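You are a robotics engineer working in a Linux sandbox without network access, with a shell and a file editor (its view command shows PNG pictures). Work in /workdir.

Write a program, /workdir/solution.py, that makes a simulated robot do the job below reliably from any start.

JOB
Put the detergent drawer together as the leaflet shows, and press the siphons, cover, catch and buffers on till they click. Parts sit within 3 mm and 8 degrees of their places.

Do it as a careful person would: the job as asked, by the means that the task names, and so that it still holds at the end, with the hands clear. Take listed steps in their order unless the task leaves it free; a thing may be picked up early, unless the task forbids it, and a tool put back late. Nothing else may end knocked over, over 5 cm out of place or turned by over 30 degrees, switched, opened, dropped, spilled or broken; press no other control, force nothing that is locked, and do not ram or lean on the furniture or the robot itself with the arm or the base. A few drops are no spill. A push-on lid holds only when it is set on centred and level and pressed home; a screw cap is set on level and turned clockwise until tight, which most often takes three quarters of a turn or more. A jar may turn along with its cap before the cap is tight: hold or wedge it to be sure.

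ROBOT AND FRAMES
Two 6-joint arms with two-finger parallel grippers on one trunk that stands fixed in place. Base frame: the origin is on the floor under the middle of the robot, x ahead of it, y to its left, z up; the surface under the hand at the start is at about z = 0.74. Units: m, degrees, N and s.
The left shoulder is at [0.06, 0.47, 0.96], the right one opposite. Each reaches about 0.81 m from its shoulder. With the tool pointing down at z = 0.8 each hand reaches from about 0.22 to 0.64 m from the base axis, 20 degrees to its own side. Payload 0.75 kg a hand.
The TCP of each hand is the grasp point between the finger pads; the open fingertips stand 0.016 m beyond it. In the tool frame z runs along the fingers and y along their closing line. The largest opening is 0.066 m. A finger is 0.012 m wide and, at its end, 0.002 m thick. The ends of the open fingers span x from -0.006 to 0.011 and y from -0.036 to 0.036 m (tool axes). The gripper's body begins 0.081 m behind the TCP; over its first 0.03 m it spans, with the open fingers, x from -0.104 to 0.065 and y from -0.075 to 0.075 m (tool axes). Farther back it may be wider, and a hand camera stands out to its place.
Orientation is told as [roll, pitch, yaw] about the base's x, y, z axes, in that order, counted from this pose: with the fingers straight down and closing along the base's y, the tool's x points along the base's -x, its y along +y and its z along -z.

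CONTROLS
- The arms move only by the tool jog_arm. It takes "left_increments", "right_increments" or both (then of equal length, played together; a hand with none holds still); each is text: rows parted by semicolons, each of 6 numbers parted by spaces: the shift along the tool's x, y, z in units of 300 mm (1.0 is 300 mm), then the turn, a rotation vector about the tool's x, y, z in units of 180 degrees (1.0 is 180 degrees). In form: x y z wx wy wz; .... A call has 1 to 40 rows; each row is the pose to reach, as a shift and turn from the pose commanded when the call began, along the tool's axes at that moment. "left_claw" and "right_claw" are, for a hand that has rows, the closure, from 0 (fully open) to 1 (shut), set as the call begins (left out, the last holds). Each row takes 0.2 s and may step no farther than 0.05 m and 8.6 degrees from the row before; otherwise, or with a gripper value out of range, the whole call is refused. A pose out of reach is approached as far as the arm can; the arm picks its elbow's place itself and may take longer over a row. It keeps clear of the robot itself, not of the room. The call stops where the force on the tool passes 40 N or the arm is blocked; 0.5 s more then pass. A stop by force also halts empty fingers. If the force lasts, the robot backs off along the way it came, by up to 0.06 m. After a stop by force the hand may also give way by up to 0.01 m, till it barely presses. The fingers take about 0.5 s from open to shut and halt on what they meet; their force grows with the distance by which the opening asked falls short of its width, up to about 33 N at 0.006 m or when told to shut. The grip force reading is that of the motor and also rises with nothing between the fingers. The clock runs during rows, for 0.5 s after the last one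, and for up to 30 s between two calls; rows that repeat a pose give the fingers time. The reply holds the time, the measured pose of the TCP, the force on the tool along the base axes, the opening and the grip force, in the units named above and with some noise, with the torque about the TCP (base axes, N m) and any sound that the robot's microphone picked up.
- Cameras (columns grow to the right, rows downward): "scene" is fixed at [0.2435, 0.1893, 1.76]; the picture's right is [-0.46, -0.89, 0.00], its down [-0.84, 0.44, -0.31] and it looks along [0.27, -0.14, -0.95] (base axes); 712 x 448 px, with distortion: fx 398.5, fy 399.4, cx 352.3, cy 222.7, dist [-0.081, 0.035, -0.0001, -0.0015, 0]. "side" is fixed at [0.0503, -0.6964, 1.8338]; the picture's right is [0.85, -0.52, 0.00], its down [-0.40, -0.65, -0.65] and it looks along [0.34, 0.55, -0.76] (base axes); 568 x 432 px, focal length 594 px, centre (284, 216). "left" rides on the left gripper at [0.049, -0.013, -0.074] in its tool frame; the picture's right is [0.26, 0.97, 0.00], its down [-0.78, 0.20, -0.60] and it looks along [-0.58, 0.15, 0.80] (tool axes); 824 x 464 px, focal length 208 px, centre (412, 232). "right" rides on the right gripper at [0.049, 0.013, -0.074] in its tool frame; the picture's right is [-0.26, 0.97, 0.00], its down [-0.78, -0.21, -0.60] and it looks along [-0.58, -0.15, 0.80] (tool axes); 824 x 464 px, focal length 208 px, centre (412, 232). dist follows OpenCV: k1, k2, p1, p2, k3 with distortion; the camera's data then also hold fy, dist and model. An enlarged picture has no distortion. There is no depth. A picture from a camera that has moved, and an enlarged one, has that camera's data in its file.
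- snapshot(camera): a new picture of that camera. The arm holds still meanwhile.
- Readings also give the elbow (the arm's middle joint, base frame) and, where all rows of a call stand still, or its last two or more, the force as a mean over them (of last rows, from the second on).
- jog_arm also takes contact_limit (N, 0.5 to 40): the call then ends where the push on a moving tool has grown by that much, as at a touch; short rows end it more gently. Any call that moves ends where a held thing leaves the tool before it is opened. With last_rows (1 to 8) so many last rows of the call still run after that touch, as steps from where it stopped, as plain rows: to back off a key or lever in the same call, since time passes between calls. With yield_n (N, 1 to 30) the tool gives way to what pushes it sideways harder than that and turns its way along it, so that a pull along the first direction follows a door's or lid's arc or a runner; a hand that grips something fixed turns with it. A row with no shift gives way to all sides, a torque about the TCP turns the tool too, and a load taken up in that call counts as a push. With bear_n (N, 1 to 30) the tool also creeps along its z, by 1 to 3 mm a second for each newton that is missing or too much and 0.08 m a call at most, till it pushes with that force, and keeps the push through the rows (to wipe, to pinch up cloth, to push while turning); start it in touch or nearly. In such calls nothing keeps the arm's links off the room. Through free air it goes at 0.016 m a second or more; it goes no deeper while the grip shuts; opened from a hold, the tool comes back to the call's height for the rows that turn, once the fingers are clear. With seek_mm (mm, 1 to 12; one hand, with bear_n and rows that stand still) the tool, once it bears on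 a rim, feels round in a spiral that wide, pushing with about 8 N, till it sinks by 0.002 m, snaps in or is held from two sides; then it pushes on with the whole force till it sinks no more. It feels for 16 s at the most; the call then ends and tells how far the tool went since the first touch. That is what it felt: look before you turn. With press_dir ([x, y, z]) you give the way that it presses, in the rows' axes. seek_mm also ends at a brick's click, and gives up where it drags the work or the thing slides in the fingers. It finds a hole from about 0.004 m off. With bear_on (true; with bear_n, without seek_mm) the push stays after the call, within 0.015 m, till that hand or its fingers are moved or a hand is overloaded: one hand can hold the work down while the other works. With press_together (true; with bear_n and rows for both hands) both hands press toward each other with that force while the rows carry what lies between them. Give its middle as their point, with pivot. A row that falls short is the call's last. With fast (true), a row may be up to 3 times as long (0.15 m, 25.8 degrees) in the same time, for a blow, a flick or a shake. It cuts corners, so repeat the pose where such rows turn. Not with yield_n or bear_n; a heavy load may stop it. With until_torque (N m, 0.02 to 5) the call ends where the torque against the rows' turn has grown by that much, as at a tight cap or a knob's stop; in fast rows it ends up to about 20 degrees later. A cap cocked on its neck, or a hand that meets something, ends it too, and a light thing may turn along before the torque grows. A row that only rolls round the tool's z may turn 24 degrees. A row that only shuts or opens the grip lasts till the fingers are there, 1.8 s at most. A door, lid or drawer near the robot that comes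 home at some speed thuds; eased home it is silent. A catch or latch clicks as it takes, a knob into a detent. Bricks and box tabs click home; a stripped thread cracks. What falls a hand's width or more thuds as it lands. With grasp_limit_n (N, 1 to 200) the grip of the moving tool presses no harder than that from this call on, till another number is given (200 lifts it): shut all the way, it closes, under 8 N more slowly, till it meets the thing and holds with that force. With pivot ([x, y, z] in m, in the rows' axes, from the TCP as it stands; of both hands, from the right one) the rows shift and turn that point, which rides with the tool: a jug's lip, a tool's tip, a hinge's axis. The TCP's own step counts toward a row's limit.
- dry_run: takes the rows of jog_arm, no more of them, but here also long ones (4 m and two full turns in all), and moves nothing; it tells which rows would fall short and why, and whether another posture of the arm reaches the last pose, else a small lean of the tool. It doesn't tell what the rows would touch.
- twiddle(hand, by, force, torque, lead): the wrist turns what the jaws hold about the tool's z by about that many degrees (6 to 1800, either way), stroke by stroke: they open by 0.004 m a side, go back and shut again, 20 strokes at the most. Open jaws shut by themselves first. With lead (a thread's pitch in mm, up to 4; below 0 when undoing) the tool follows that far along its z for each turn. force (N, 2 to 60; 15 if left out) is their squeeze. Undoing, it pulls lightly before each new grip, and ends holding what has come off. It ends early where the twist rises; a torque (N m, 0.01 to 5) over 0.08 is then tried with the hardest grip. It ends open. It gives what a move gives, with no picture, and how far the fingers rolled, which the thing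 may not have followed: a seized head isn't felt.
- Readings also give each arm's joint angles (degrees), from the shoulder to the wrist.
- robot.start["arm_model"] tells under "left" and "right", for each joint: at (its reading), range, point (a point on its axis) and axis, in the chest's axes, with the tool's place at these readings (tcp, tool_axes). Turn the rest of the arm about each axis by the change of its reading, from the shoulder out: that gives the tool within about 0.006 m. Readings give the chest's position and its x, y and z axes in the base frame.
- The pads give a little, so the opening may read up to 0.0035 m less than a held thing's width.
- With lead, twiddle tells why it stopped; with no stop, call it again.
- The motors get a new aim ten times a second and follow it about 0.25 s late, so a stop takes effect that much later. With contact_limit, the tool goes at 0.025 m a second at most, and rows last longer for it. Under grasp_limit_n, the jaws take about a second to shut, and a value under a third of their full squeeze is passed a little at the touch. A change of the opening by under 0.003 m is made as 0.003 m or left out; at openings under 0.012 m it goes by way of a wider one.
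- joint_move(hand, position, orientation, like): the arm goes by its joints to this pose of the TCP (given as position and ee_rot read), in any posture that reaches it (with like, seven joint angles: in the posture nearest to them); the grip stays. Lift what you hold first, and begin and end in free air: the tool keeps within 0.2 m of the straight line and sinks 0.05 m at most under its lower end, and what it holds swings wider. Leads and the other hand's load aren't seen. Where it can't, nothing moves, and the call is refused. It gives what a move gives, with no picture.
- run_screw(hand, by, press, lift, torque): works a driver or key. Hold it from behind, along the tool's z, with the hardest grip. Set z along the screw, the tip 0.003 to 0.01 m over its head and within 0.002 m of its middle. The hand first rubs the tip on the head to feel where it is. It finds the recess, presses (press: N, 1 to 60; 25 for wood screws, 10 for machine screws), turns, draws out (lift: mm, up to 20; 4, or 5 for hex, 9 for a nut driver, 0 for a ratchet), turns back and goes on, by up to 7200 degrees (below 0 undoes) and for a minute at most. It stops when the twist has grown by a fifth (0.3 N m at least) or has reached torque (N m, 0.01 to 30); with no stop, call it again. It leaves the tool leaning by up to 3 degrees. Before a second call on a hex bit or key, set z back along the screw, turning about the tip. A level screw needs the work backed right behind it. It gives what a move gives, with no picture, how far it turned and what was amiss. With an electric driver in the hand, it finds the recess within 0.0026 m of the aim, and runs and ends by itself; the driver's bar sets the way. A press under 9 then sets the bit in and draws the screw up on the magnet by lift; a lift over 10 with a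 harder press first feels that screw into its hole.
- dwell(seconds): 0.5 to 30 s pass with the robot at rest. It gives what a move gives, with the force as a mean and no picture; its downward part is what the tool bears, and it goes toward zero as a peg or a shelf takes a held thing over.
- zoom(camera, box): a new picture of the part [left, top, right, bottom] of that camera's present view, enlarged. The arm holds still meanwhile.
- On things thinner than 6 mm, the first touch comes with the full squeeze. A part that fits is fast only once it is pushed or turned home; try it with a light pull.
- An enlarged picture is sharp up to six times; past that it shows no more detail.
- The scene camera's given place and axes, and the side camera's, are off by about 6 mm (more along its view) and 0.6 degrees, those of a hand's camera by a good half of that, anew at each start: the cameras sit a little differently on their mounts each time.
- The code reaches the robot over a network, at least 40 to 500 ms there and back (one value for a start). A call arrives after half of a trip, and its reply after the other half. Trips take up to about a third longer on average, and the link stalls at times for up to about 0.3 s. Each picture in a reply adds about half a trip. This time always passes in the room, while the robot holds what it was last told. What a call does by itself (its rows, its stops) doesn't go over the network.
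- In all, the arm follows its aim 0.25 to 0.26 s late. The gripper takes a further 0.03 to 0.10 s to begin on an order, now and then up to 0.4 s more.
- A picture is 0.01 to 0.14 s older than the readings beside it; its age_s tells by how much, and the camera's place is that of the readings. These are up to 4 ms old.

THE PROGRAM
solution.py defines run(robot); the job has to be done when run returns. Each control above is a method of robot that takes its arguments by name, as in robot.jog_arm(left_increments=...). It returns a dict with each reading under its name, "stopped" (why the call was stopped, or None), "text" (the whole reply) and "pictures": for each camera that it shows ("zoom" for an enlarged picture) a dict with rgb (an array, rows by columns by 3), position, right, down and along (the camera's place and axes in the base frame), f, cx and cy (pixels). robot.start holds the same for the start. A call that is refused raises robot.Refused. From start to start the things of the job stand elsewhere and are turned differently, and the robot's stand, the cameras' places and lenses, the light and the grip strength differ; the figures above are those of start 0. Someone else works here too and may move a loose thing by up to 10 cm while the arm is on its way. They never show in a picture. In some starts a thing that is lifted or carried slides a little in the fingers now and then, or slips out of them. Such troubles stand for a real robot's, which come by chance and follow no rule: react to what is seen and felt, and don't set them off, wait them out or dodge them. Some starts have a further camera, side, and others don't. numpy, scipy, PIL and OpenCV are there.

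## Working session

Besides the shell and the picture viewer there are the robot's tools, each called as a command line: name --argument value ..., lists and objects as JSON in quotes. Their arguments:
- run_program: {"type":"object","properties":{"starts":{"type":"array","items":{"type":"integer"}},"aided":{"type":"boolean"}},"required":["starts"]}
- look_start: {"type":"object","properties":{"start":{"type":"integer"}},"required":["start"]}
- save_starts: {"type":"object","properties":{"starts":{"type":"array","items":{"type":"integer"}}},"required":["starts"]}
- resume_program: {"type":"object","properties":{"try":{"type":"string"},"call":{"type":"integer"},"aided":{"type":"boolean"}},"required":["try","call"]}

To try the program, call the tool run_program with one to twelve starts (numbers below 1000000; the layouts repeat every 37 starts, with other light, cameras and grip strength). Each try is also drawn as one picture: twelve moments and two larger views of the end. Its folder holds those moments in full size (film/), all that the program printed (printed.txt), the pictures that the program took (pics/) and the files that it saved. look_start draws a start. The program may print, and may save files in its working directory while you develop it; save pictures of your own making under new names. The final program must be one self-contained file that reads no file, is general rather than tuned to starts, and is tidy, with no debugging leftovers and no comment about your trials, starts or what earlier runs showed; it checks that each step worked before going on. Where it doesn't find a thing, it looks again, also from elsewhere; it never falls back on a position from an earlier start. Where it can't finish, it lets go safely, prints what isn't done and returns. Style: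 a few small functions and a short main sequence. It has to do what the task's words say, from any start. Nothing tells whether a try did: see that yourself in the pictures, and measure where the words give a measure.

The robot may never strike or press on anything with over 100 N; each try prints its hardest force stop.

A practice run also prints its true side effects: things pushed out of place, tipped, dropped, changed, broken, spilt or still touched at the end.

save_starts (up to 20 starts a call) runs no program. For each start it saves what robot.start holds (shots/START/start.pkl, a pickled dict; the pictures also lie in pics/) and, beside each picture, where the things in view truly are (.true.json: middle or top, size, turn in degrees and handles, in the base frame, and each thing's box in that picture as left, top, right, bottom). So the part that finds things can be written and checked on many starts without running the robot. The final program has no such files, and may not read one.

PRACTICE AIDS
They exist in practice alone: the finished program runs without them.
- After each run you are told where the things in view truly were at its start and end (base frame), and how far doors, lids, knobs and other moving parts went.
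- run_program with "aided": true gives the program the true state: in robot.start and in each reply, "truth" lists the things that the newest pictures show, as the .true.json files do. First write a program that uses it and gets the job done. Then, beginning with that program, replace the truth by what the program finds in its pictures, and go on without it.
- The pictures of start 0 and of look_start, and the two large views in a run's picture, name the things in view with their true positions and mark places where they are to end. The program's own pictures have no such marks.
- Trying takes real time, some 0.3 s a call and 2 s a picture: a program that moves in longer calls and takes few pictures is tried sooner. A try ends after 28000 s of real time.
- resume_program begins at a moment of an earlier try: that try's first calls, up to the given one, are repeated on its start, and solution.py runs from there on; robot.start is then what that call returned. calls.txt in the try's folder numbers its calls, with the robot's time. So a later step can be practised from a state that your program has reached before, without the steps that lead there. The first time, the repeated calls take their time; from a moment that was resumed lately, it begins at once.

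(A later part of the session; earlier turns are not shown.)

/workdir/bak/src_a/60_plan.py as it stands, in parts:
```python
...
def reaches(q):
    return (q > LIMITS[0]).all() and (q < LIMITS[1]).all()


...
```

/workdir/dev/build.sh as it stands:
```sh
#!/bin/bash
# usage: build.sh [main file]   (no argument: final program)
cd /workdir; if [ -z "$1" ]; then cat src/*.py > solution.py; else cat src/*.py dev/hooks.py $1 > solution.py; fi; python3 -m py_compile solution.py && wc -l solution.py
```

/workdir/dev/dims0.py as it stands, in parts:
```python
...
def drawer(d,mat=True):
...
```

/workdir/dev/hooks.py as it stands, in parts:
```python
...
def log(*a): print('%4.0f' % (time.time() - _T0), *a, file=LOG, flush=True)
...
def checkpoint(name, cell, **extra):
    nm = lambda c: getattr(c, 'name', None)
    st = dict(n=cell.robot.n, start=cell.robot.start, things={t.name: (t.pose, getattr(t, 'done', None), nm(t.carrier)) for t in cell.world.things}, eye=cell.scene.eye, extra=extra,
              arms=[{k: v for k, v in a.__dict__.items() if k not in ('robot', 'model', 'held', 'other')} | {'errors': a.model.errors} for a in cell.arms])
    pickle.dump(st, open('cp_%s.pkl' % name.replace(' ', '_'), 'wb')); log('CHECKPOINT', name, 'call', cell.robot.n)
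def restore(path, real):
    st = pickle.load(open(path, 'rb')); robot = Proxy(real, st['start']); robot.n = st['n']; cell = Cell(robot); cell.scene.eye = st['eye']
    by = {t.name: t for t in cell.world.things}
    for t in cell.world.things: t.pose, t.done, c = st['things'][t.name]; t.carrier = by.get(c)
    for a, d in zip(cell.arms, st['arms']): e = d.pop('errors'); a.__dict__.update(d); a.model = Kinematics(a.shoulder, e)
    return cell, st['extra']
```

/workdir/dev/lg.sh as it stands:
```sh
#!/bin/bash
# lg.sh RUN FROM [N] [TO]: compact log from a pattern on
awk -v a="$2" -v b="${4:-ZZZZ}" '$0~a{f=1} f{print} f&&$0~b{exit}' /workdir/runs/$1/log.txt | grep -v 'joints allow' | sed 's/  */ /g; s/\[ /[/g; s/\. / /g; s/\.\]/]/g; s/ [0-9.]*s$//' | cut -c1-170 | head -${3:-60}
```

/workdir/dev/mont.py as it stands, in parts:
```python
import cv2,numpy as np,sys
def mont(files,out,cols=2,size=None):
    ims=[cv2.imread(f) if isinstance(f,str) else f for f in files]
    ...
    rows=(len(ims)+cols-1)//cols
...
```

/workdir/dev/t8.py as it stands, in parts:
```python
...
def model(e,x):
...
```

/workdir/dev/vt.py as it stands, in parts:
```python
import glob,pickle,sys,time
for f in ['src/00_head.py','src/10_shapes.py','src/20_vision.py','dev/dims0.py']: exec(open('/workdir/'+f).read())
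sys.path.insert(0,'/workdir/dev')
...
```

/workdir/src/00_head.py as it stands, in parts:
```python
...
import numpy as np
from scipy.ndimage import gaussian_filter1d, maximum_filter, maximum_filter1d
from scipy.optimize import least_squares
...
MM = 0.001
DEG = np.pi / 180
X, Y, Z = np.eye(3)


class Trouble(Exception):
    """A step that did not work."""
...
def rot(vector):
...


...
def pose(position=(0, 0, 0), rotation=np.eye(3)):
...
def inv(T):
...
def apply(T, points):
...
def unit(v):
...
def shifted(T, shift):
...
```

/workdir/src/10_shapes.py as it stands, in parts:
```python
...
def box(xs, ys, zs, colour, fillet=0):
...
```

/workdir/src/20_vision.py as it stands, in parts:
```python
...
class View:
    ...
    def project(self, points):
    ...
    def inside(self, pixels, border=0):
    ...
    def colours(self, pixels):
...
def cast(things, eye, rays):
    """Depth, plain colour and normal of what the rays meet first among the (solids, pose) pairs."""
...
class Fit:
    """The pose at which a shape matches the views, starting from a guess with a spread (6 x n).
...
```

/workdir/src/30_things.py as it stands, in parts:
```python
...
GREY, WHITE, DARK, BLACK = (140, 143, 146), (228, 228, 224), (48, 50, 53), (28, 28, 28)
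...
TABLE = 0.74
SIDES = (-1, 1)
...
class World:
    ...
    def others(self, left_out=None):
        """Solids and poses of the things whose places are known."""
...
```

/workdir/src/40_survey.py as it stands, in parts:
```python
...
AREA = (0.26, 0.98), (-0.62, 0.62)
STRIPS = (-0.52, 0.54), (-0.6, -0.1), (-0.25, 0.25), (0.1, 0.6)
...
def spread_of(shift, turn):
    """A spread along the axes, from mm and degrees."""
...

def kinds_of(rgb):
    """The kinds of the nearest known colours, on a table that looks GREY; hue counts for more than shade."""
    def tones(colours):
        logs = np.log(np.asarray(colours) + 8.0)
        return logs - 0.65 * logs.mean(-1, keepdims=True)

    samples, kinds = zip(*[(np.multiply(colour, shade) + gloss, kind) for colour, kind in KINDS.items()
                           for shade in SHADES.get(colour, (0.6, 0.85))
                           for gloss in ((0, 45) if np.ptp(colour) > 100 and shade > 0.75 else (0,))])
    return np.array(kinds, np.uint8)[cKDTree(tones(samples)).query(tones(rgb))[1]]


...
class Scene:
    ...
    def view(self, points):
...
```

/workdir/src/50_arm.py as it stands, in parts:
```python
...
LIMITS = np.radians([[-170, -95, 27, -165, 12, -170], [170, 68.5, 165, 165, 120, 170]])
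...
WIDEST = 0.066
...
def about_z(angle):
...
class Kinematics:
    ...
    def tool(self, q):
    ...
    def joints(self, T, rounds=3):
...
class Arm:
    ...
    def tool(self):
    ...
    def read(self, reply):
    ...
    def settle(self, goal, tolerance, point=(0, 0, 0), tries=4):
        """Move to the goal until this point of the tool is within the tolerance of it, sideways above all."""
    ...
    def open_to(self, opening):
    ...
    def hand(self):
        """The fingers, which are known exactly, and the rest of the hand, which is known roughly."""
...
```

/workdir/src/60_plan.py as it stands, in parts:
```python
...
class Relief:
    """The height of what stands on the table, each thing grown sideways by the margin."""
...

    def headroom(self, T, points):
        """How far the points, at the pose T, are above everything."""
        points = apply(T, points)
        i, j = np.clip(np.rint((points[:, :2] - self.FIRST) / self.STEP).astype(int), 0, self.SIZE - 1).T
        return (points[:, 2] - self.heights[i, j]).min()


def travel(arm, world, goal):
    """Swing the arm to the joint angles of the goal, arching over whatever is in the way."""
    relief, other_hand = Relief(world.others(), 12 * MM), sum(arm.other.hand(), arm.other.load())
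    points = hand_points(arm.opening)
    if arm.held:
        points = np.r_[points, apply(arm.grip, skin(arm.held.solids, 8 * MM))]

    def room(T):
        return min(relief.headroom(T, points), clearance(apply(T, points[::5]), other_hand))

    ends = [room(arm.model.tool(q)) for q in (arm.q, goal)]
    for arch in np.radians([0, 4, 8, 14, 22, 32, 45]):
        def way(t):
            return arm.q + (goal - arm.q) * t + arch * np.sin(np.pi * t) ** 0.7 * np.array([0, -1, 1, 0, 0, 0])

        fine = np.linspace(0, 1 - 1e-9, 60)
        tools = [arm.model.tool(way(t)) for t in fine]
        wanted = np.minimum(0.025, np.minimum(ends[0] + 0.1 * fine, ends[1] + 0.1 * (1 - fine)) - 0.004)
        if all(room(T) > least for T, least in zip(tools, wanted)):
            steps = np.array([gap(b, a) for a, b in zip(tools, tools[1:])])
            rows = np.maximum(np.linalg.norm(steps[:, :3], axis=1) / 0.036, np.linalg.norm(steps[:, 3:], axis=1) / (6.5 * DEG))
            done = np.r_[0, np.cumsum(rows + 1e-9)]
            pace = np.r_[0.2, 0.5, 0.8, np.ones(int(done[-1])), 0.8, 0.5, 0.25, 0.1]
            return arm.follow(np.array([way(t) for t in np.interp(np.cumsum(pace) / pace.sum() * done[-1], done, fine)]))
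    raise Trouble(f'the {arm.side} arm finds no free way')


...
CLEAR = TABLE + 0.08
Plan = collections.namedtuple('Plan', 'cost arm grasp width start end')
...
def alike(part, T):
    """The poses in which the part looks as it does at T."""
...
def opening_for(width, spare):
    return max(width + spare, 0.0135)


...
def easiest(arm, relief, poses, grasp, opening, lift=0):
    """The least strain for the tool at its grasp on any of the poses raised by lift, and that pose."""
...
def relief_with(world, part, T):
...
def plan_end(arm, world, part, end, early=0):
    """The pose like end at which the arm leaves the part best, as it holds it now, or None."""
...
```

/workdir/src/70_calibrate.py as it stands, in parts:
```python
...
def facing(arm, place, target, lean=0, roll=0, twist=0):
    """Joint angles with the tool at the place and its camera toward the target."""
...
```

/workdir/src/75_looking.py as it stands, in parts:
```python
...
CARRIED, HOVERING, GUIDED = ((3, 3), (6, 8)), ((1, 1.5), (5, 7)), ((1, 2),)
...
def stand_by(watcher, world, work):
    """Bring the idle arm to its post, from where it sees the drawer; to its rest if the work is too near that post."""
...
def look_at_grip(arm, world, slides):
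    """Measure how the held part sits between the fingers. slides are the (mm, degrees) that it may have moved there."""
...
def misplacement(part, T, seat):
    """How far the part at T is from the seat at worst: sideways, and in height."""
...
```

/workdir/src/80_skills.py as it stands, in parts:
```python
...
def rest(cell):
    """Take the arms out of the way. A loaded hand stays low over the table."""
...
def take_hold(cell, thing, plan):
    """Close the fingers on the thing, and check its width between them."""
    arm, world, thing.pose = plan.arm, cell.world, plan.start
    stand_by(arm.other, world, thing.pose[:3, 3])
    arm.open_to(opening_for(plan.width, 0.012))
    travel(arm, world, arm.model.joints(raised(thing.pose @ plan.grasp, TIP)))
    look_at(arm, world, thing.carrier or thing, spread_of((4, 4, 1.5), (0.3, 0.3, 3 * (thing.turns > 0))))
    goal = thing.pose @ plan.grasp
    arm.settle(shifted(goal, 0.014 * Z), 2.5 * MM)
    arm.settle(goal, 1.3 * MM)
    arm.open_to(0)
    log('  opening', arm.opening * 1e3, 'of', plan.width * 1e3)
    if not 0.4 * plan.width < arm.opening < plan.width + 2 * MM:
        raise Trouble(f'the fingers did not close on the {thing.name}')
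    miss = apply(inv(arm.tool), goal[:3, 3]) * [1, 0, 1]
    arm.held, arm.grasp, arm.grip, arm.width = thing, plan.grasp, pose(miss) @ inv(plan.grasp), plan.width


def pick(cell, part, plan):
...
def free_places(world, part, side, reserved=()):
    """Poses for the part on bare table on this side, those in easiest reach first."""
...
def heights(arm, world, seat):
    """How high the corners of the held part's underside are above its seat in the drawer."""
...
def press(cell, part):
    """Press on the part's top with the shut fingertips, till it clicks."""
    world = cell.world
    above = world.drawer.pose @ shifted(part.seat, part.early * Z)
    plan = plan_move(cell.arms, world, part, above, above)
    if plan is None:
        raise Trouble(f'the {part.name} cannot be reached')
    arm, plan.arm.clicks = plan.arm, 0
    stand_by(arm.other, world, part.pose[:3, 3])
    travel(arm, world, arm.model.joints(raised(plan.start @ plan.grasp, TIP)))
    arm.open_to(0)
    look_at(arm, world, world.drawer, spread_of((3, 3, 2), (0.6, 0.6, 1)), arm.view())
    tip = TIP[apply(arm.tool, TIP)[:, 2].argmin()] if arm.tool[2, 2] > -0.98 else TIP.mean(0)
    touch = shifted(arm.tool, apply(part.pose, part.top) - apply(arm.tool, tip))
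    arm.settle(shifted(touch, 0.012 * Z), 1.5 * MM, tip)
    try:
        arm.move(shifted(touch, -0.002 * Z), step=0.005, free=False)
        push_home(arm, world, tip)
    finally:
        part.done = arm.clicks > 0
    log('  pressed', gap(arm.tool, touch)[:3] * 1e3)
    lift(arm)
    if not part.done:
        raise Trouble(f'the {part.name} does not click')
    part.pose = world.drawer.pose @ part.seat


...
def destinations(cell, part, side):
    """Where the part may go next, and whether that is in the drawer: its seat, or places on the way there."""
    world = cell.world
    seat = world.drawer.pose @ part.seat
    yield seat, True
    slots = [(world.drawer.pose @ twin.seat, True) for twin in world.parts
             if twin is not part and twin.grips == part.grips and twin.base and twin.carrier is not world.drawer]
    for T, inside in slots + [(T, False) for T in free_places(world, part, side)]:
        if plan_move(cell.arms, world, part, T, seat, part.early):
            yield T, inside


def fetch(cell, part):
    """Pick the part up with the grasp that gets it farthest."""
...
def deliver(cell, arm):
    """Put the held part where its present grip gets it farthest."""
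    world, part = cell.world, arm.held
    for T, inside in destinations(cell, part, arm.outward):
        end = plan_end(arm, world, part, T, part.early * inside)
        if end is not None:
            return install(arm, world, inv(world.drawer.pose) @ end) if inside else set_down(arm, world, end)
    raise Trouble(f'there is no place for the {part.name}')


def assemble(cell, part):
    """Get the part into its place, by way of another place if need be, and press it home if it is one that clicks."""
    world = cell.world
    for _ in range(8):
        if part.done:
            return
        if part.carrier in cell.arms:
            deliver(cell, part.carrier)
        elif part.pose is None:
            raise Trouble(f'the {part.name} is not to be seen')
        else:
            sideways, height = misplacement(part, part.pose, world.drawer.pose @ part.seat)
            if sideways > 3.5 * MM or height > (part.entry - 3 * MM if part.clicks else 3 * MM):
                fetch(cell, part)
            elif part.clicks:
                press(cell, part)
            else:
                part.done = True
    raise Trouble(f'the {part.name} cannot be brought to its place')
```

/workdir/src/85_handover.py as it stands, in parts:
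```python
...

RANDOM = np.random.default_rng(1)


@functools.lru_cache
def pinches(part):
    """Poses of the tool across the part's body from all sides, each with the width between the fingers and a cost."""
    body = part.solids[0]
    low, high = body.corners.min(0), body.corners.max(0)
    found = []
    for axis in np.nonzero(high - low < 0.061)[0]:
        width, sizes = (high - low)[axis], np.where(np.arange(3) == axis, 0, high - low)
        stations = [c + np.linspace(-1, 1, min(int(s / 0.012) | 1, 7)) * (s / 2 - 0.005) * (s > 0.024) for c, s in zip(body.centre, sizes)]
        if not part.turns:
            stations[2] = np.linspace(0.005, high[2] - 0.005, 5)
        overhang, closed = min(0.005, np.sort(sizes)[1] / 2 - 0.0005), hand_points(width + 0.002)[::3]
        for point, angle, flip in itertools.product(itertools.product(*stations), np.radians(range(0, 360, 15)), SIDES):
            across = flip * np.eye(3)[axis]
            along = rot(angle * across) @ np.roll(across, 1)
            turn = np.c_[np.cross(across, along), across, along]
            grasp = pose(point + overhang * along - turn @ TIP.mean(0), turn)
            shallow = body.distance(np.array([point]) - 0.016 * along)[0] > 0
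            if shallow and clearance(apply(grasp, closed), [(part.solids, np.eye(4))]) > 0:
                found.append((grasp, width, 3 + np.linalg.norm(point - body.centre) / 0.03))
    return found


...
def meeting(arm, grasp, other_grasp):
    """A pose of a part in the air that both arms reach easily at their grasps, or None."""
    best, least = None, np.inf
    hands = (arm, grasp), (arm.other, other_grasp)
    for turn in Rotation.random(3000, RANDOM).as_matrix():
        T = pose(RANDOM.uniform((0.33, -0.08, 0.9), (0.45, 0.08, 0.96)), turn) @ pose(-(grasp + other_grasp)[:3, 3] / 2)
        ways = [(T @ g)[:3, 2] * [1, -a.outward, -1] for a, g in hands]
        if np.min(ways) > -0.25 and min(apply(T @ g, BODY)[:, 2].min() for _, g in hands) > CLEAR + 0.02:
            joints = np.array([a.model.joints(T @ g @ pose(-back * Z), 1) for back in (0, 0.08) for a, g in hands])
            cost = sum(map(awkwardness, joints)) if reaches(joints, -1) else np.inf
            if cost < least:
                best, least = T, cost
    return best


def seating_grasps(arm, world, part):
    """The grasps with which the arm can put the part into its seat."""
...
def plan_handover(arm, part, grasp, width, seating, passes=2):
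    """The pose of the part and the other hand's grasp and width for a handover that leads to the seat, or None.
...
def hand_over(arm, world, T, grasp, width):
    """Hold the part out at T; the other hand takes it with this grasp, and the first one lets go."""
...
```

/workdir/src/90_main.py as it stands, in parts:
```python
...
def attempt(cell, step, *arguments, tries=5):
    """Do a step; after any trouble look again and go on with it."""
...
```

```bash
cd /workdir && cat >> src/85_handover.py <<'E'


def plan_pinch(cell, part, seating):
    """The easiest way to take the part by its body, however it lies, so that it can be handed on to its seat; or None."""
    relief, plans = relief_with(cell.world, part, part.pose), []
    for arm, (grasp, width, cost) in itertools.product(cell.arms, pinches(part)):
        for T in alike(part, part.pose)[:1 if part.turns else None]:
            lean = np.arccos(-(T @ grasp)[2, 2]) / DEG
            if lean < 40 and abs((T @ grasp)[2, 1]) < 0.5:
                taking, _ = easiest(arm, relief, [T], grasp, opening_for(width, 0.01), 0.002)
                plans.append(Plan(cost + lean / 10 + taking, arm, grasp, width, T, None))
    plans = sorted((plan for plan in plans if plan.cost < np.inf), key=lambda plan: plan.cost)[:12]
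    return next((plan for passes in (1, 2) for plan in plans
                 if plan_handover(plan.arm, part, plan.grasp, plan.width, seating, passes)), None)
E
grep CHECKPOINT runs/033_start40/log.txt | tr '\n' ';'
cat > dev/h2.py <<'E'
RESUME = '/workdir/runs/033_start40/cp_near_divider.pkl'
def run(real):
    cell, extra = restore(RESUME, real); world = cell.world
    try:
        for part in world.parts[2:3] + world.parts[4:5]:
            seating = {a: seating_grasps(a, world, part) for a in cell.arms}
            plan = plan_pinch(cell, part, seating)
            log('PLAN', part.name, plan.arm.side, plan.grasp[:3, 2], plan.grasp[:3, 3] * 1e3, plan.width)
            pick(cell, part, plan)
            for k in range(3):
                arm = part.carrier
                look_at_grip(arm, world, CARRIED)
                ho = plan_handover(arm, part, inv(arm.grip), arm.width, seating)
                log('HAND', arm.side, ho[1][:3, 2], ho[1][:3, 3] * 1e3, ho[2], np.degrees(arm.model.joints(ho[0] @ inv(arm.grip))), np.degrees(arm.other.model.joints(ho[0] @ ho[1])))
                hand_over(arm, world, *ho)
                if plan_end(arm.other, world, part, world.drawer.pose @ part.seat, part.early) is not None: break
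            attempt(cell, assemble, part)
        rest(cell)
    except Exception as t:
        print('FAILED', repr(t)); log(traceback.format_exc())
E
dev/build.sh dev/h2.py
```

```text
 160 CHECKPOINT cal call 59; 222 CHECKPOINT drag call 78; 339 CHECKPOINT far divider call 124; 450 CHECKPOINT near divider call 168; 555 CHECKPOINT green gate call 208; 631 CHECKPOINT yellow baffle call 244; 716 CHECKPOINT pink siphon call 288; 807 CHECKPOINT blue siphon call 332; 865 CHECKPOINT cover call 360; 938 CHECKPOINT sieve call 397;1010 CHECKPOINT far buffer call 426;1097 CHECKPOINT near buffer call 455;1163 CHECKPOINT catch call 484;1363 CHECKPOINT front call 571;1756 solution.py
```

resume_program --try "033_start40" --call 168

```text
start 40: the program ran to its end; ended at 335 s after 28 calls; force stops 0; side effects: sd gate is still touched; picture: runs/034_start40/film.png
truly, at the start (base frame, m): long divider middle [0.541, 0.298, 0.768], turned -8.0 degrees; long divider middle [0.535, 0.251, 0.768], turned -8.0 degrees; liquid gate middle [0.641, -0.191, 0.776], turned -94.0 degrees; prewash baffle middle [0.689, -0.195, 0.776], turned -94.0 degrees; powder sieve middle [0.641, -0.336, 0.771], turned -112.0 degrees; drawer front middle [0.612, 0.414, 0.77], turned -81.0 degrees; blue siphon middle [0.556, -0.182, 0.76], turned -110.0 degrees; pink siphon middle [0.593, -0.233, 0.76], turned -76.0 degrees; softener cover middle [0.557, -0.312, 0.749], turned -84.0 degrees; rubber buffer middle [0.462, -0.192, 0.748], turned -105.0 degrees; rubber buffer middle [0.458, -0.273, 0.748], turned -128.0 degrees; release catch middle [0.484, -0.319, 0.749], turned -68.0 degrees; detergent drawer middle [0.55, 0.018, 0.773], turned -90.0 degrees; divider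 holder middle [0.538, 0.277, 0.748], turned -98.0 degrees
truly, at the end (base frame, m): long divider middle [0.388, 0.026, 0.768], turned -88.0 degrees; long divider middle [0.433, 0.027, 0.769], turned 92.0 degrees; liquid gate middle [0.366, 0.013, 0.934], turned -90.0 degrees; prewash baffle middle [0.689, -0.195, 0.776], turned -94.0 degrees; powder sieve middle [0.641, -0.336, 0.771], turned -112.0 degrees; drawer front middle [0.612, 0.414, 0.77], turned -81.0 degrees; blue siphon middle [0.556, -0.182, 0.76], turned -110.0 degrees; pink siphon middle [0.593, -0.233, 0.76], turned -76.0 degrees; softener cover middle [0.557, -0.312, 0.749], turned -84.0 degrees; rubber buffer middle [0.462, -0.192, 0.748], turned -105.0 degrees; rubber buffer middle [0.458, -0.273, 0.748], turned -128.0 degrees; release catch middle [0.484, -0.319, 0.749], turned -68.0 degrees; detergent drawer middle [0.411, 0.025, 0.772], turned -88.0 degrees; divider holder middle [0.538, 0.277, 0.748], turned -98.0 degrees; gate holder middle [0.665, -0.193, 0.748], turned -94.0 degrees
FAILED Trouble('the right arm finds no free way')
```

```bash
cd /workdir && dev/lg.sh 034_start40 "PLAN" 40 | cut -c1-150; ls runs/034_start40/film | tail -3
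```

```text
 249 PLAN green gate right [0 -0.5 -0.87] [0 9.85 34.06] 0.044
 259 move l 18 q [-29 -26 138 -2 64 36] err [-0.8 0.5 -0.3] dq [0.04 -0.35 0.31 -0.05 -0.19 0.22] 
 267 move r 25 q [32 51 59 -25 48 -127] err [-0.6 1 1.3] dq [0.1 -0.15 0.04 0.1 0.06 -0.11] 
 268 fit 1 look_at gate holder s0.67 n84 [0.3 0.1 1.1] [-0.1 -0.3 0.2]
 268 fit 2 look_at gate holder s0.68 n93 [0 0 0.1] [-0 -0.1 0 ]
 270 move r 4 q [32 55 60 -28 43 -124] err [-0.6 0.6 -0.6] dq [0.04 -0.04 0.18 0.1 -0.21 0.07] 
 270 move r 2 q [32 56 60 -28 42 -123] err [0.4 1 0.6] dq [0.03 -0.02 -0.02 0 -0.22 0.1 ] 
 272 opening 42.6 of 44.0
 274 move r 5 q [32 54 60 -27 43 -124] err [-0.5 1.1 0.5] dq [-0.02 -0.14 0.11 0.58 -0.19 -0.39] F [11.3, 6.4, -8.0]
 276 move r 5 q [32 49 59 -24 49 -128] err [-0.9 0.5 -0.9] dq [-0.04 -0.13 0.36 0.42 -0.34 -0.36] 
 279 fit 3 locate s0.65 n586 [-0.2 -0.2 1.1] [-0.1 0.3 -0.1]
 279 fit 4 locate s0.65 n584 [0 -0 -0] [0 0 -0]
 280 fit 5 fit_part green gate s0.68 n166 [-0.8 0.4 1.1] [-0 0.4 -0.1]
 280 fit 6 fit_part green gate s0.68 n166 [-0.8 0.4 1.1] [-0 0.4 -0.1]
 282 HAND right [-0 0.74 -0.67] [0 -7.62 62 ] 0.02 [78.24 45.08 73.67 -79.75 77.08 -79.96] [-50.59 28.74 70.8 -18.28 69.43 -43.28]
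 292 move l 17 q [24 -31 121 -0 90 24] err [0.7 -0.9 0.1] dq [-0.64 0.03 -0.04 0.31 -0.02 -0.34] 
 299 move r 16 q [78 45 74 -80 77 -80] err [-1 -0.7 -1.9] dq [0.06 -0 0.19 0.33 -0.03 0.04] 
 300 fit 7 fit_part green gate s0.70 n281 [-1 1 0.7] [0.4 0.1 -0.1]
 300 fit 8 fit_part green gate s0.69 n279 [-1 1 0.7] [0.4 0.1 -0.1]
 312 move l 23 q [-48 25 63 -18 82 -44] err [0.8 0.5 -2.1] dq [0.01 -0.03 0.41 0.25 -0.43 0.05] 
 313 fit 9 hand_over green gate s0.64 n194 [1.1 -1 -1 ] [0.7 0.6 -0.6]
 315 move l 4 q [-49 28 65 -18 78 -44] err [-0.4 -1.1 -2.1] dq [-0.12 0.25 -0.02 -0.01 -0.13 -0.12] 
 316 fit 10 hand_over green gate s0.61 n222 [-0 0.2 0.5] [0.1 -0.2 0.4]
 321 move l 2 q [-50 29 67 -18 74 -44] err [0.9 0.3 0.2] dq [0.14 0.15 -0.28 -0.1 0.27 0.05] 
 323 move l 2 q [-51 30 68 -18 72 -44] err [-0 0.2 1 ] dq [0.02 -0.02 -0.17 -0.02 0.25 -0 ] 
 325 opening 18.8 of 20.0
 332 move r 11 q [87 42 74 -75 85 -80] err [-1.5 0.7 -0.7] dq [0.14 0.23 -0.49 0.44 0.25 -0.28] F [2.0, 1.6, -6.6]
 332 Traceback (most recent call last):
 File "solution.py", line 1751, in run
 hand_over(arm, world, *ho)
 ~~~~~~~~~^^^^^^^^^^^^^^^^^
 File "solution.py", line 1609, in hand_over
 travel(arm, world, arm.rest)
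 ~~~~~~^^^^^^^^^^^^^^^^^^^^^^
 File "solution.py", line 959, in travel
 raise Trouble(f'the {arm.side} arm finds no free way')
<run_path>.Trouble: the right arm finds no free way

09_228s.png
10_296s.png
11_335s.png
```

```bash
cd /workdir && python3 - <<'E'
def sub(path, old, new, count=1):
    s = open(path).read()
    assert old in s, (path, old)
    open(path, 'w').write(s.replace(old, new, count))
p = 'src/60_plan.py'
sub(p, '''    for arch in np.radians([0, 4, 8, 14, 22, 32, 45]):
        def way(t):
            return arm.q + (goal - arm.q) * t + arch * np.sin(np.pi * t) ** 0.7 * np.array([0, -1, 1, 0, 0, 0])

        fine = np.linspace(0, 1 - 1e-9, 60)
        tools = [arm.model.tool(way(t)) for t in fine]
        wanted = np.minimum(0.025, np.minimum(ends[0] + 0.1 * fine, ends[1] + 0.1 * (1 - fine)) - 0.004)
        if all(room(T) > least for T, least in zip(tools, wanted)):
''', '''    fine = np.linspace(0, 1 - 1e-9, 60)
    wanted = np.minimum(0.025, np.minimum(ends[0] + 0.1 * fine, ends[1] + 0.1 * (1 - fine)) - 0.004)
    arches = np.outer([0, 4, 8, 14, 22, 32, 45], [0, -1, 1, 0, 0, 0])
    for detour in np.radians(np.r_[arches, RANDOM.normal(arches[3], np.linspace(5, 25, 150)[:, None])]):
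        def way(t):
            return arm.q + (goal - arm.q) * t + detour * np.sin(np.pi * t) ** 0.7

        tools = [arm.model.tool(way(t)) for t in fine]
        if all(room(T) > least for T, least in zip(tools, wanted)) and reaches(way(fine[3:-3, None]), 1):
''')
sub('src/85_handover.py', 'RANDOM = np.random.default_rng(1)\n\n\n', '')
sub('src/00_head.py', 'X, Y, Z = np.eye(3)\n', 'X, Y, Z = np.eye(3)\nRANDOM = np.random.default_rng(0)\n')
E
python3 dev/mont.py /tmp/m.png 2 600 runs/034_start40/f009_0.jpg runs/034_start40/f010_0.jpg runs/034_start40/film/11_335s.png
```

```text
(no output)
```

View /tmp/m.png

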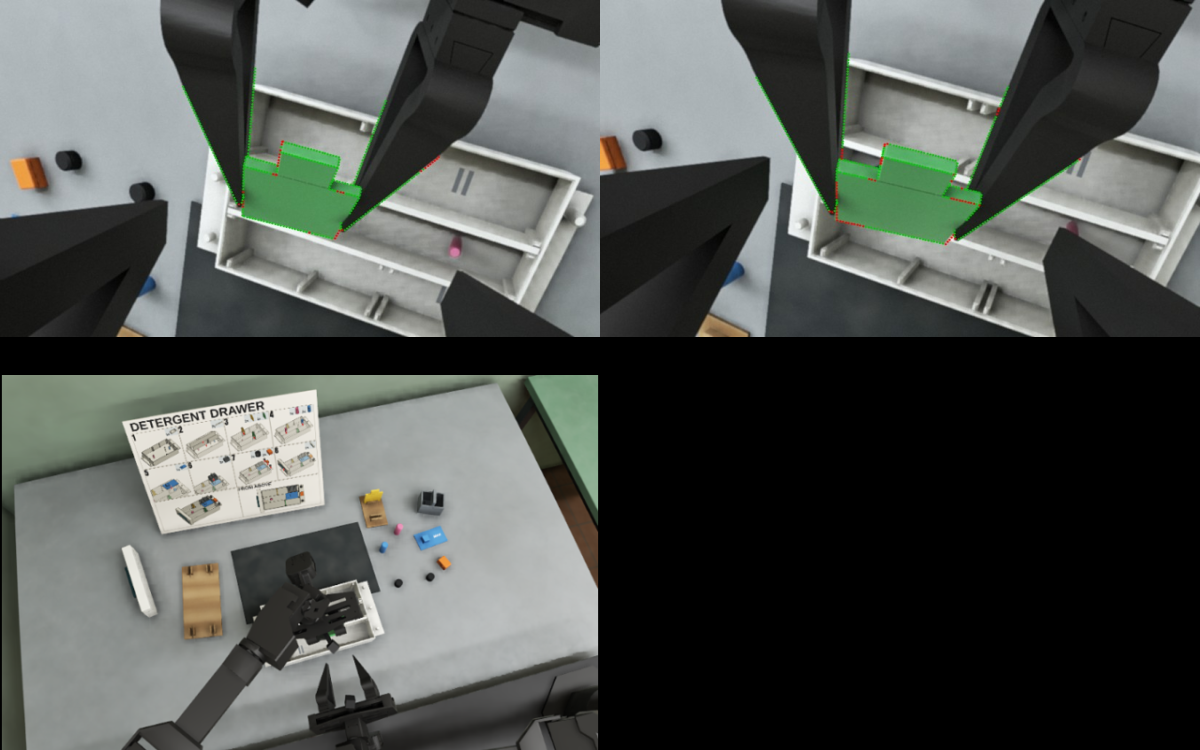

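```bash
cd /workdir && cat > src/77_finding.py <<'E'

# ---------------------------------------------------------------- finding a part that may lie anywhere and anyhow

TABLETOP = [box(*np.divide(AREA, MM), (700, TABLE / MM), GREY)], np.eye(4)
LIT, SHADED = (0.7, 1.15), (0.4, 1)


def misfit(seen, colour, shades):
    """How unlike the colour, in any of these shades, the seen tones are: from 0 to 1."""
    gloss = (0, 25, 50) if np.ptp(colour) > 100 else (0,)
    samples = tones([np.multiply(colour, shade) + g for shade in np.geomspace(*shades, 8) for g in gloss])
    return np.minimum(cKDTree(samples).query(seen)[0] / 0.16, 1) ** 2


def surface(part, count):
    """Points spread evenly over the part's outside, with their normals and the numbers of their solids."""
    hulls = [ConvexHull(solid.corners) for solid in part.solids]
    faces = np.concatenate([hull.points[hull.simplices] for hull in hulls])
    areas = np.linalg.norm(np.cross(faces[:, 1] - faces[:, 0], faces[:, 2] - faces[:, 0]), axis=1)
    chosen = np.searchsorted(np.cumsum(areas) / areas.sum(), (np.arange(count) + 0.5) / count)
    points = np.einsum('nk,nkd->nd', RANDOM.dirichlet(np.ones(3), count), faces[chosen])
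    normals = np.concatenate([hull.equations[:, :3] for hull in hulls])[chosen]
    owners = np.repeat(np.arange(len(hulls)), [len(hull.simplices) for hull in hulls])[chosen]
    outside = np.min([solid.distance(points + 0.00002 * normals) for solid in part.solids], axis=0) > 0
    return points[outside], normals[outside], owners[outside]


class Evidence:
    """Where in a view the colours of a part fit better (up to 1) or worse than those of the things known to be there."""
    STEP = 2

    def __init__(self, view, cell, part):
        self.view, self.eye, world = view, view.pose[:3, 3], cell.world
        self.veil = [(world.leaflet.solids, world.leaflet.pose)] + [pair for arm in cell.arms for pair in sum(arm.hand(), [])]
        pixels = np.stack(np.meshgrid(*(np.arange(0, size, self.STEP) for size in view.size)), -1)
        shape, rays, rgb = pixels.shape[:2], view.rays(pixels).reshape(-1, 3), np.maximum(view.colours(pixels), 1)
        depth, plain, _ = cast(world.others(part) + [TABLETOP], self.eye, rays)
        clear = (cast(self.veil, self.eye, rays)[0] > depth + 0.001).reshape(shape)
        self.depth, plain = maximum_filter(depth.reshape(shape), 3), plain.reshape(rgb.shape)
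        ratios = (rgb / plain)[clear & (plain.min(-1) > 130)]
        light = np.median(ratios / ratios.mean(1, keepdims=True), axis=0) * np.quantile(ratios.mean(1), 0.7)
        seen, odd = tones(rgb / light), np.ones(shape)
        for colour in np.unique(plain.reshape(-1, 3), axis=0):
            near = maximum_filter((plain == colour).all(-1), 5)
            odd[near] = np.minimum(odd[near], misfit(seen[near], colour, (0.55, 1.15)))
        known = minimum_filter(clear, 7)
        self.maps = np.array([[gaussian_filter(known * (odd - misfit(seen, solid.colour, shades) - 0.1), 1)
                               for shades in (SHADED, LIT)] for solid in part.solids])

    def patches(self):
        """Rays through the patches that speak most for the part."""
        labels, count = label(self.maps[0, 0] > 0.3)
        sums = sum_labels(self.maps[0, 0], labels, range(1, count + 1))
        return [self.view.rays(np.argwhere(labels == k + 1)[:, ::-1] * self.STEP) for k in np.argsort(-sums)[:2] if sums[k] > 4]

    def weigh(self, points, normals, owners):
        """The evidence for each set of surface points."""
        ways = self.eye - points
        distance = np.linalg.norm(ways, axis=-1)
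        pixels = self.view.project(points)
        j, i = np.clip(np.rint(pixels / self.STEP).astype(int), 0, np.array(self.depth.shape[::-1]) - 1).transpose(2, 0, 1)
        shown = self.view.inside(pixels) & (distance < self.depth[i, j] + 0.003)
        facing_share = np.maximum((ways * normals).sum(-1) / distance, 0)
        return 4 * (shown * facing_share * self.maps[owners, 1 * (normals[..., 2] > 0.7), i, j]).mean(-1)


def likely_poses(part, evidence, relief, places):
    """Distinct poses of the part near the places, each with how well it accounts for the evidence; the best first."""
    centre, (points, normals, owners) = part.solids[0].centre, surface(part, 250)

    def merit(centres, turns):
        matrices = turns.as_matrix().transpose(0, 2, 1)
        placed = centres[:, None] + (points - centre) @ matrices
        gaps = relief.gaps(placed)
        return (np.mean([e.weigh(placed, normals @ matrices, owners) for e in evidence], axis=0)
                - 1.5 * (gaps < -0.002).mean(1) - 10 * np.maximum(gaps.min(1) - 0.002, 0))

    turns = Rotation.random(len(places), RANDOM)
    centres = places - turns.apply(RANDOM.choice(points, len(places)) - centre)
    merits = merit(centres, turns)
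    for count, step in zip(np.geomspace(len(places), 120, 110).astype(int), np.geomspace(0.35, 0.02, 110)):
        keep = np.argsort(-merits)[:count]
        centres, turns, merits = centres[keep], turns[keep], merits[keep]
        steps = RANDOM.normal(size=(count, 6)) * step * RANDOM.uniform(0.2, 1.5, (count, 1))
        trial = centres + steps[:, :3] * np.clip(part.radius, 0.02, 0.06), Rotation.from_rotvec(steps[:, 3:]) * turns
        tried = merit(*trial)
        better = tried > merits
        centres[better], turns[better], merits[better] = trial[0][better], trial[1][better], tried[better]
    found = []
    for k in np.argsort(-merits)[:40]:
        best = pose(centres[k], turns[k].as_matrix())
        for flip in (0 * Z, X, Y, Z):
            T = best @ pose(rotation=rot(np.pi * flip)) @ pose(-centre)
            if len(found) < 16 and all(max(misplacement(part, T, other)) > 0.006 for _, other in found):
                found.append((merit(apply(T, [centre]), Rotation.from_matrix([T[:3, :3]]))[0], T))
    return found


def look_from_sides(cell, part, target, reach):
    """Evidence of the part within reach of the target, from the camera of the nearer hand at two places."""
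    arm, evidence = min(cell.arms, key=lambda arm: np.linalg.norm(arm.shoulder - target)), []
    bearing = np.arctan2(*(target - arm.shoulder)[1::-1])
    arm.open_to(WIDEST)
    for swing in np.radians([-55, 55]):
        way = (target - 0.1 * about_z(bearing + swing) @ X - arm.shoulder) * [1, 1, 0]
        way = unit(way) * np.clip(np.linalg.norm(way), 0.22, 0.54)
        travel(arm, cell.world, facing(arm, np.r_[(arm.shoulder + way)[:2], TABLE + 0.15], target))
        evidence.append(Evidence(arm.view(target + reach * np.array(list(itertools.product(SIDES, SIDES, (-0.3, 0.5)))), 6), cell, part))
    travel(arm, cell.world, arm.rest)
    return evidence


def examine(cell, part, eye, rays):
    """Look closely at a patch that may be the part; give the best fit to what is there, or None."""
    world, reach = cell.world, 0.035 + 1.5 * part.radius
    rays = RANDOM.choice(rays, 1500)
    places = eye + rays * (TABLE + RANDOM.uniform(0, 0.07, (len(rays), 1)) - eye[2]) / rays[:, 2:]
    target = np.r_[places.mean(0)[:2], TABLE + 0.02]
    sides = look_from_sides(cell, part, target, reach)
    above = Evidence(cell.scene.view(target + reach * np.array(list(itertools.product(SIDES, SIDES, [0])))), cell, part)
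    dump(cell, part, sides + [above], places)
    return best_pose(world, part, sides + [above], places)


def best_pose(world, part, evidence, places):
    fits = [(merit, Fit([e.view for e in evidence[:2]], part.solids, T, spread_of([1.5] * 3, [3] * 3), world.others(part),
                        evidence[0].veil + evidence[1].veil, spacing=4))
            for merit, T in likely_poses(part, evidence, Relief(world.others(part), 0), places)]
    log('  poses', [(round(m, 2), round(f.score, 2), int(f.count), f.pose[2, 2].round(1)) for m, f in fits])
    merit, fit = max(fits, key=lambda pair: pair[0] + pair[1].score)
    return fit if merit > 0.1 and fit.score > 0.35 else None


def find(cell, part):
    """Find the part by its colour with the scene camera, or else with the cameras of the hands."""
    rest(cell)
    part.pose = part.carrier = None

    def overviews():
        yield Evidence(cell.scene.view([(x, y, TABLE) for x in (0.28, 0.82) for y in STRIPS[0]]), cell, part)
        for y in (0, -0.3, 0.3):
            yield from look_from_sides(cell, part, np.array([0.48, y, TABLE]), 0.25)

    for overview in overviews():
        for rays in overview.patches():
            fit = examine(cell, part, overview.eye, rays)
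            if fit:
                part.pose = fit.pose
                return
    raise Trouble(f'the {part.name} is not to be seen')
E
python3 - <<'E'
def sub(path, old, new, count=1):
    s = open(path).read()
    assert old in s, (path, old)
    open(path, 'w').write(s.replace(old, new, count))
sub('src/00_head.py', 'from scipy.ndimage import gaussian_filter1d, maximum_filter, maximum_filter1d', 'from scipy.ndimage import gaussian_filter, gaussian_filter1d, label, maximum_filter, maximum_filter1d, minimum_filter, sum_labels')
sub('src/40_survey.py', '''def kinds_of(rgb):
    """The kinds of the nearest known colours, on a table that looks GREY; hue counts for more than shade."""
    def tones(colours):
        logs = np.log(np.asarray(colours) + 8.0)
        return logs - 0.65 * logs.mean(-1, keepdims=True)

''', '''def tones(colours):
    """The colours in a space where hue counts for more than shade."""
    logs = np.log(np.asarray(colours) + 8.0)
    return logs - 0.65 * logs.mean(-1, keepdims=True)


def kinds_of(rgb):
    """The kinds of the nearest known colours, on a table that looks GREY."""
''')
sub('src/60_plan.py', '''    def headroom(self, T, points):
        """How far the points, at the pose T, are above everything."""
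        points = apply(T, points)
        i, j = np.clip(np.rint((points[:, :2] - self.FIRST) / self.STEP).astype(int), 0, self.SIZE - 1).T
        return (points[:, 2] - self.heights[i, j]).min()
''', '''    def gaps(self, points):
        cells = np.clip(np.rint((points[..., :2] - self.FIRST) / self.STEP).astype(int), 0, self.SIZE - 1)
        return points[..., 2] - self.heights[cells[..., 0], cells[..., 1]]

    def headroom(self, T, points):
        """How far the points, at the pose T, are above everything."""
        return self.gaps(apply(T, points)).min()
''')
sub('src/60_plan.py', "    return max(width + spare, 0.0135)", "    return np.clip(width + spare, 0.0135, WIDEST)")
p = 'src/85_handover.py'
sub(p, "overhang, closed = min(0.005, np.sort(sizes)[1] / 2 - 0.0005), ", "overhang, closed = min(0.006, np.sort(sizes)[1] / 2 + 0.0015), ")
sub(p, "    relief, plans = relief_with(cell.world, part, part.pose), []", "    relief, plans = Relief(cell.world.others(part), MM), []")
sub(p, "if lean < 40 and abs((T @ grasp)[2, 1]) < 0.5:", "if lean < 50:")
sub(p, "opening_for(width, 0.01), 0.002)", "opening_for(width, 0.012), 0.004)")
sub(p, "RANDOM.uniform((0.33, -0.08, 0.9), (0.45, 0.08, 0.96))", "RANDOM.uniform((0.36, -0.15, 0.88), (0.56, 0.15, 0.96))")
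sub(p, "cost = sum(map(awkwardness, joints)) if reaches(joints, -1) else np.inf", "cost = sum(map(awkwardness, joints)) + 20 * T[2, 3] if reaches(joints, -1) and abs(joints[:, 0]).max() < 80 * DEG else np.inf")
p = 'src/80_skills.py'
sub(p, "    arm.settle(shifted(goal, 0.014 * Z), 2.5 * MM)\n", "    arm.settle(goal @ pose(-0.022 * Z), 2.5 * MM)\n")
sub(p, "spread_of((4, 4, 1.5), (0.3, 0.3, 3 * (thing.turns > 0))))", "spread_of((4, 4, 1.5), (0.5, 0.5, 3)))")
sub(p, "    for T, inside in slots + [(T, False) for T in free_places(world, part, side)]:", "    for T, inside in slots if part.base else [(T, False) for T in free_places(world, part, side)]:")
sub(p, '''    raise Trouble(f'the {part.name} cannot be reached')


def deliver''', '''    plan = plan_pinch(cell, part, {arm: seating_grasps(arm, cell.world, part) for arm in cell.arms})
    if plan is None:
        raise Trouble(f'the {part.name} cannot be reached')
    log('PLAN', part.name.replace(' ', '_'), plan.arm.side, 'cost %.1f' % plan.cost, 'pinch P', plan.grasp[:3, 2], plan.grasp[:3, 3] * 1e3, plan.width)
    return pick(cell, part, plan)


def deliver''')
sub(p, '''    raise Trouble(f'there is no place for the {part.name}')
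''', '''    look_at_grip(arm, world, CARRIED)
    plan = plan_handover(arm, part, inv(arm.grip), arm.width, {a: seating_grasps(a, world, part) for a in cell.arms})
    if plan is None:
        raise Trouble(f'there is no place for the {part.name}')
    log('HAND', arm.side, plan[1][:3, 2], plan[1][:3, 3] * 1e3, plan[2], plan[0][:3, 3])
    return hand_over(arm, world, *plan)
''')
sub(p, '''            raise Trouble(f'the {part.name} is not to be seen')
        else:''', '''            find(cell, part)
        else:''')
E
cat >> dev/hooks.py <<'E'
_D = [0]
def dump(cell, part, evidence, places):
    _D[0] += 1
    pickle.dump(dict(part=part.name, things={t.name: t.pose for t in cell.world.things}, places=places,
        views=[(e.view.rgb.astype(np.uint8), e.view.f, e.view.centre, e.view.pose, e.tools) for e in evidence]), open('dump%d.pkl' % _D[0], 'wb'))
_ev = Evidence.__init__
def _evi(self, view, cell, part):
    _ev(self, view, cell, part); self.tools = [(a.tool, a.opening) for a in cell.arms]
    if _D[0] >= 0 and view.pose[2, 3] > 1.5 and view.f < 700:
        pickle.dump(dict(part=part.name, things={t.name: t.pose for t in cell.world.things}, views=[(view.rgb.astype(np.uint8), view.f, view.centre, view.pose, self.tools)]), open('over%d.pkl' % (_D[0] + 1), 'wb'))
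Evidence.__init__ = _evi
def drop(cell, part, rng, place=None):
    """Test only: let the part fall from the air."""
    fetch(cell, part); arm = part.carrier; world = cell.world
    T = pose([*place, CLEAR + rng.uniform(0, 0.03)], rot(rng.normal(size=3) * [0.25, 0.25, 0.5]) @ (arm.tool @ arm.grip)[:3, :3])
    T = shifted(T, (CLEAR - min(apply(T, part.corners)[:, 2].min(), CLEAR)) * Z)
    stand_by(arm.other, world, T[:3, 3])
    travel(arm, world, np.clip(arm.model.joints(T @ inv(arm.grip)), LIMITS[0], LIMITS[1]))
    arm.open_to(WIDEST); arm.held = part.carrier = part.pose = None
    log('DROP', part.name, place)
E
cat > dev/h3.py <<'E'
RESUME = '/workdir/runs/033_start40/cp_near_divider.pkl'
def run(real):
    cell, extra = restore(RESUME, real); world = cell.world; rng = np.random.default_rng(1)
    places = {2: (0.37, -0.02), 3: (0.56, -0.08), 4: (0.44, 0.06), 5: (0.36, -0.3), 6: (0.55, 0.03), 7: (0.5, -0.42), 8: (0.6, -0.3), 9: (0.56, -0.1), 10: (0.36, -0.2), 11: (0.4, 0.38)}
    for k, place in places.items():
        part = world.parts[k]
        try:
            drop(cell, part, rng, place); find(cell, part)
            log('FOUND', part.name, apply(part.pose, (part.corners.min(0) + part.corners.max(0)) / 2) * 1e3, part.pose[:3, 2])
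        except Exception as t:
            print('FAILED', repr(t)); log(traceback.format_exc())
            if not isinstance(t, Trouble): break
    checkpoint('dropped', cell, **extra)
E
dev/build.sh dev/h3.py
```

```text
1931 solution.py
```

resume_program --try "033_start40" --call 168

```text
start 40: the program ran to its end; ended at 1596 s after 417 calls; force stops 0; side effects: none; picture: runs/035_start40/film.png
truly, at the start (base frame, m): long divider middle [0.541, 0.298, 0.768], turned -8.0 degrees; long divider middle [0.535, 0.251, 0.768], turned -8.0 degrees; liquid gate middle [0.641, -0.191, 0.776], turned -94.0 degrees; prewash baffle middle [0.689, -0.195, 0.776], turned -94.0 degrees; powder sieve middle [0.641, -0.336, 0.771], turned -112.0 degrees; drawer front middle [0.612, 0.414, 0.77], turned -81.0 degrees; blue siphon middle [0.556, -0.182, 0.76], turned -110.0 degrees; pink siphon middle [0.593, -0.233, 0.76], turned -76.0 degrees; softener cover middle [0.557, -0.312, 0.749], turned -84.0 degrees; rubber buffer middle [0.462, -0.192, 0.748], turned -105.0 degrees; rubber buffer middle [0.458, -0.273, 0.748], turned -128.0 degrees; release catch middle [0.484, -0.319, 0.749], turned -68.0 degrees; detergent drawer middle [0.55, 0.018, 0.773], turned -90.0 degrees; divider holder middle [0.538, 0.277, 0.748], turned -98.0 degrees
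truly, at the end (base frame, m): long divider middle [0.379, 0.024, 0.768], turned -88.0 degrees; long divider middle [0.424, 0.025, 0.769], turned 92.0 degrees; liquid gate middle [0.36, -0.044, 0.747], turned -179.0 degrees; prewash baffle middle [0.569, -0.031, 0.745], turned 25.0 degrees; powder sieve middle [0.684, -0.386, 0.771], turned -108.0 degrees; drawer front middle [0.417, 0.452, 0.77], turned 50.0 degrees; blue siphon middle [0.382, -0.275, 0.748], turned 72.0 degrees; pink siphon middle [0.433, 0.079, 0.754], turned 12.0 degrees; softener cover middle [0.495, -0.077, 0.767], turned -98.0 degrees; rubber buffer middle [0.375, -0.255, 0.748], turned 54.0 degrees; rubber buffer middle [0.458, -0.273, 0.748], turned -128.0 degrees; release catch middle [0.303, -0.308, 0.748], turned 32.0 degrees
FAILED Trouble('the green gate is not to be seen')
FAILED Trouble('the sieve is not where it was')
FAILED Trouble('the far buffer cannot be reached')
FAILED Trouble('the front is not to be seen')
```

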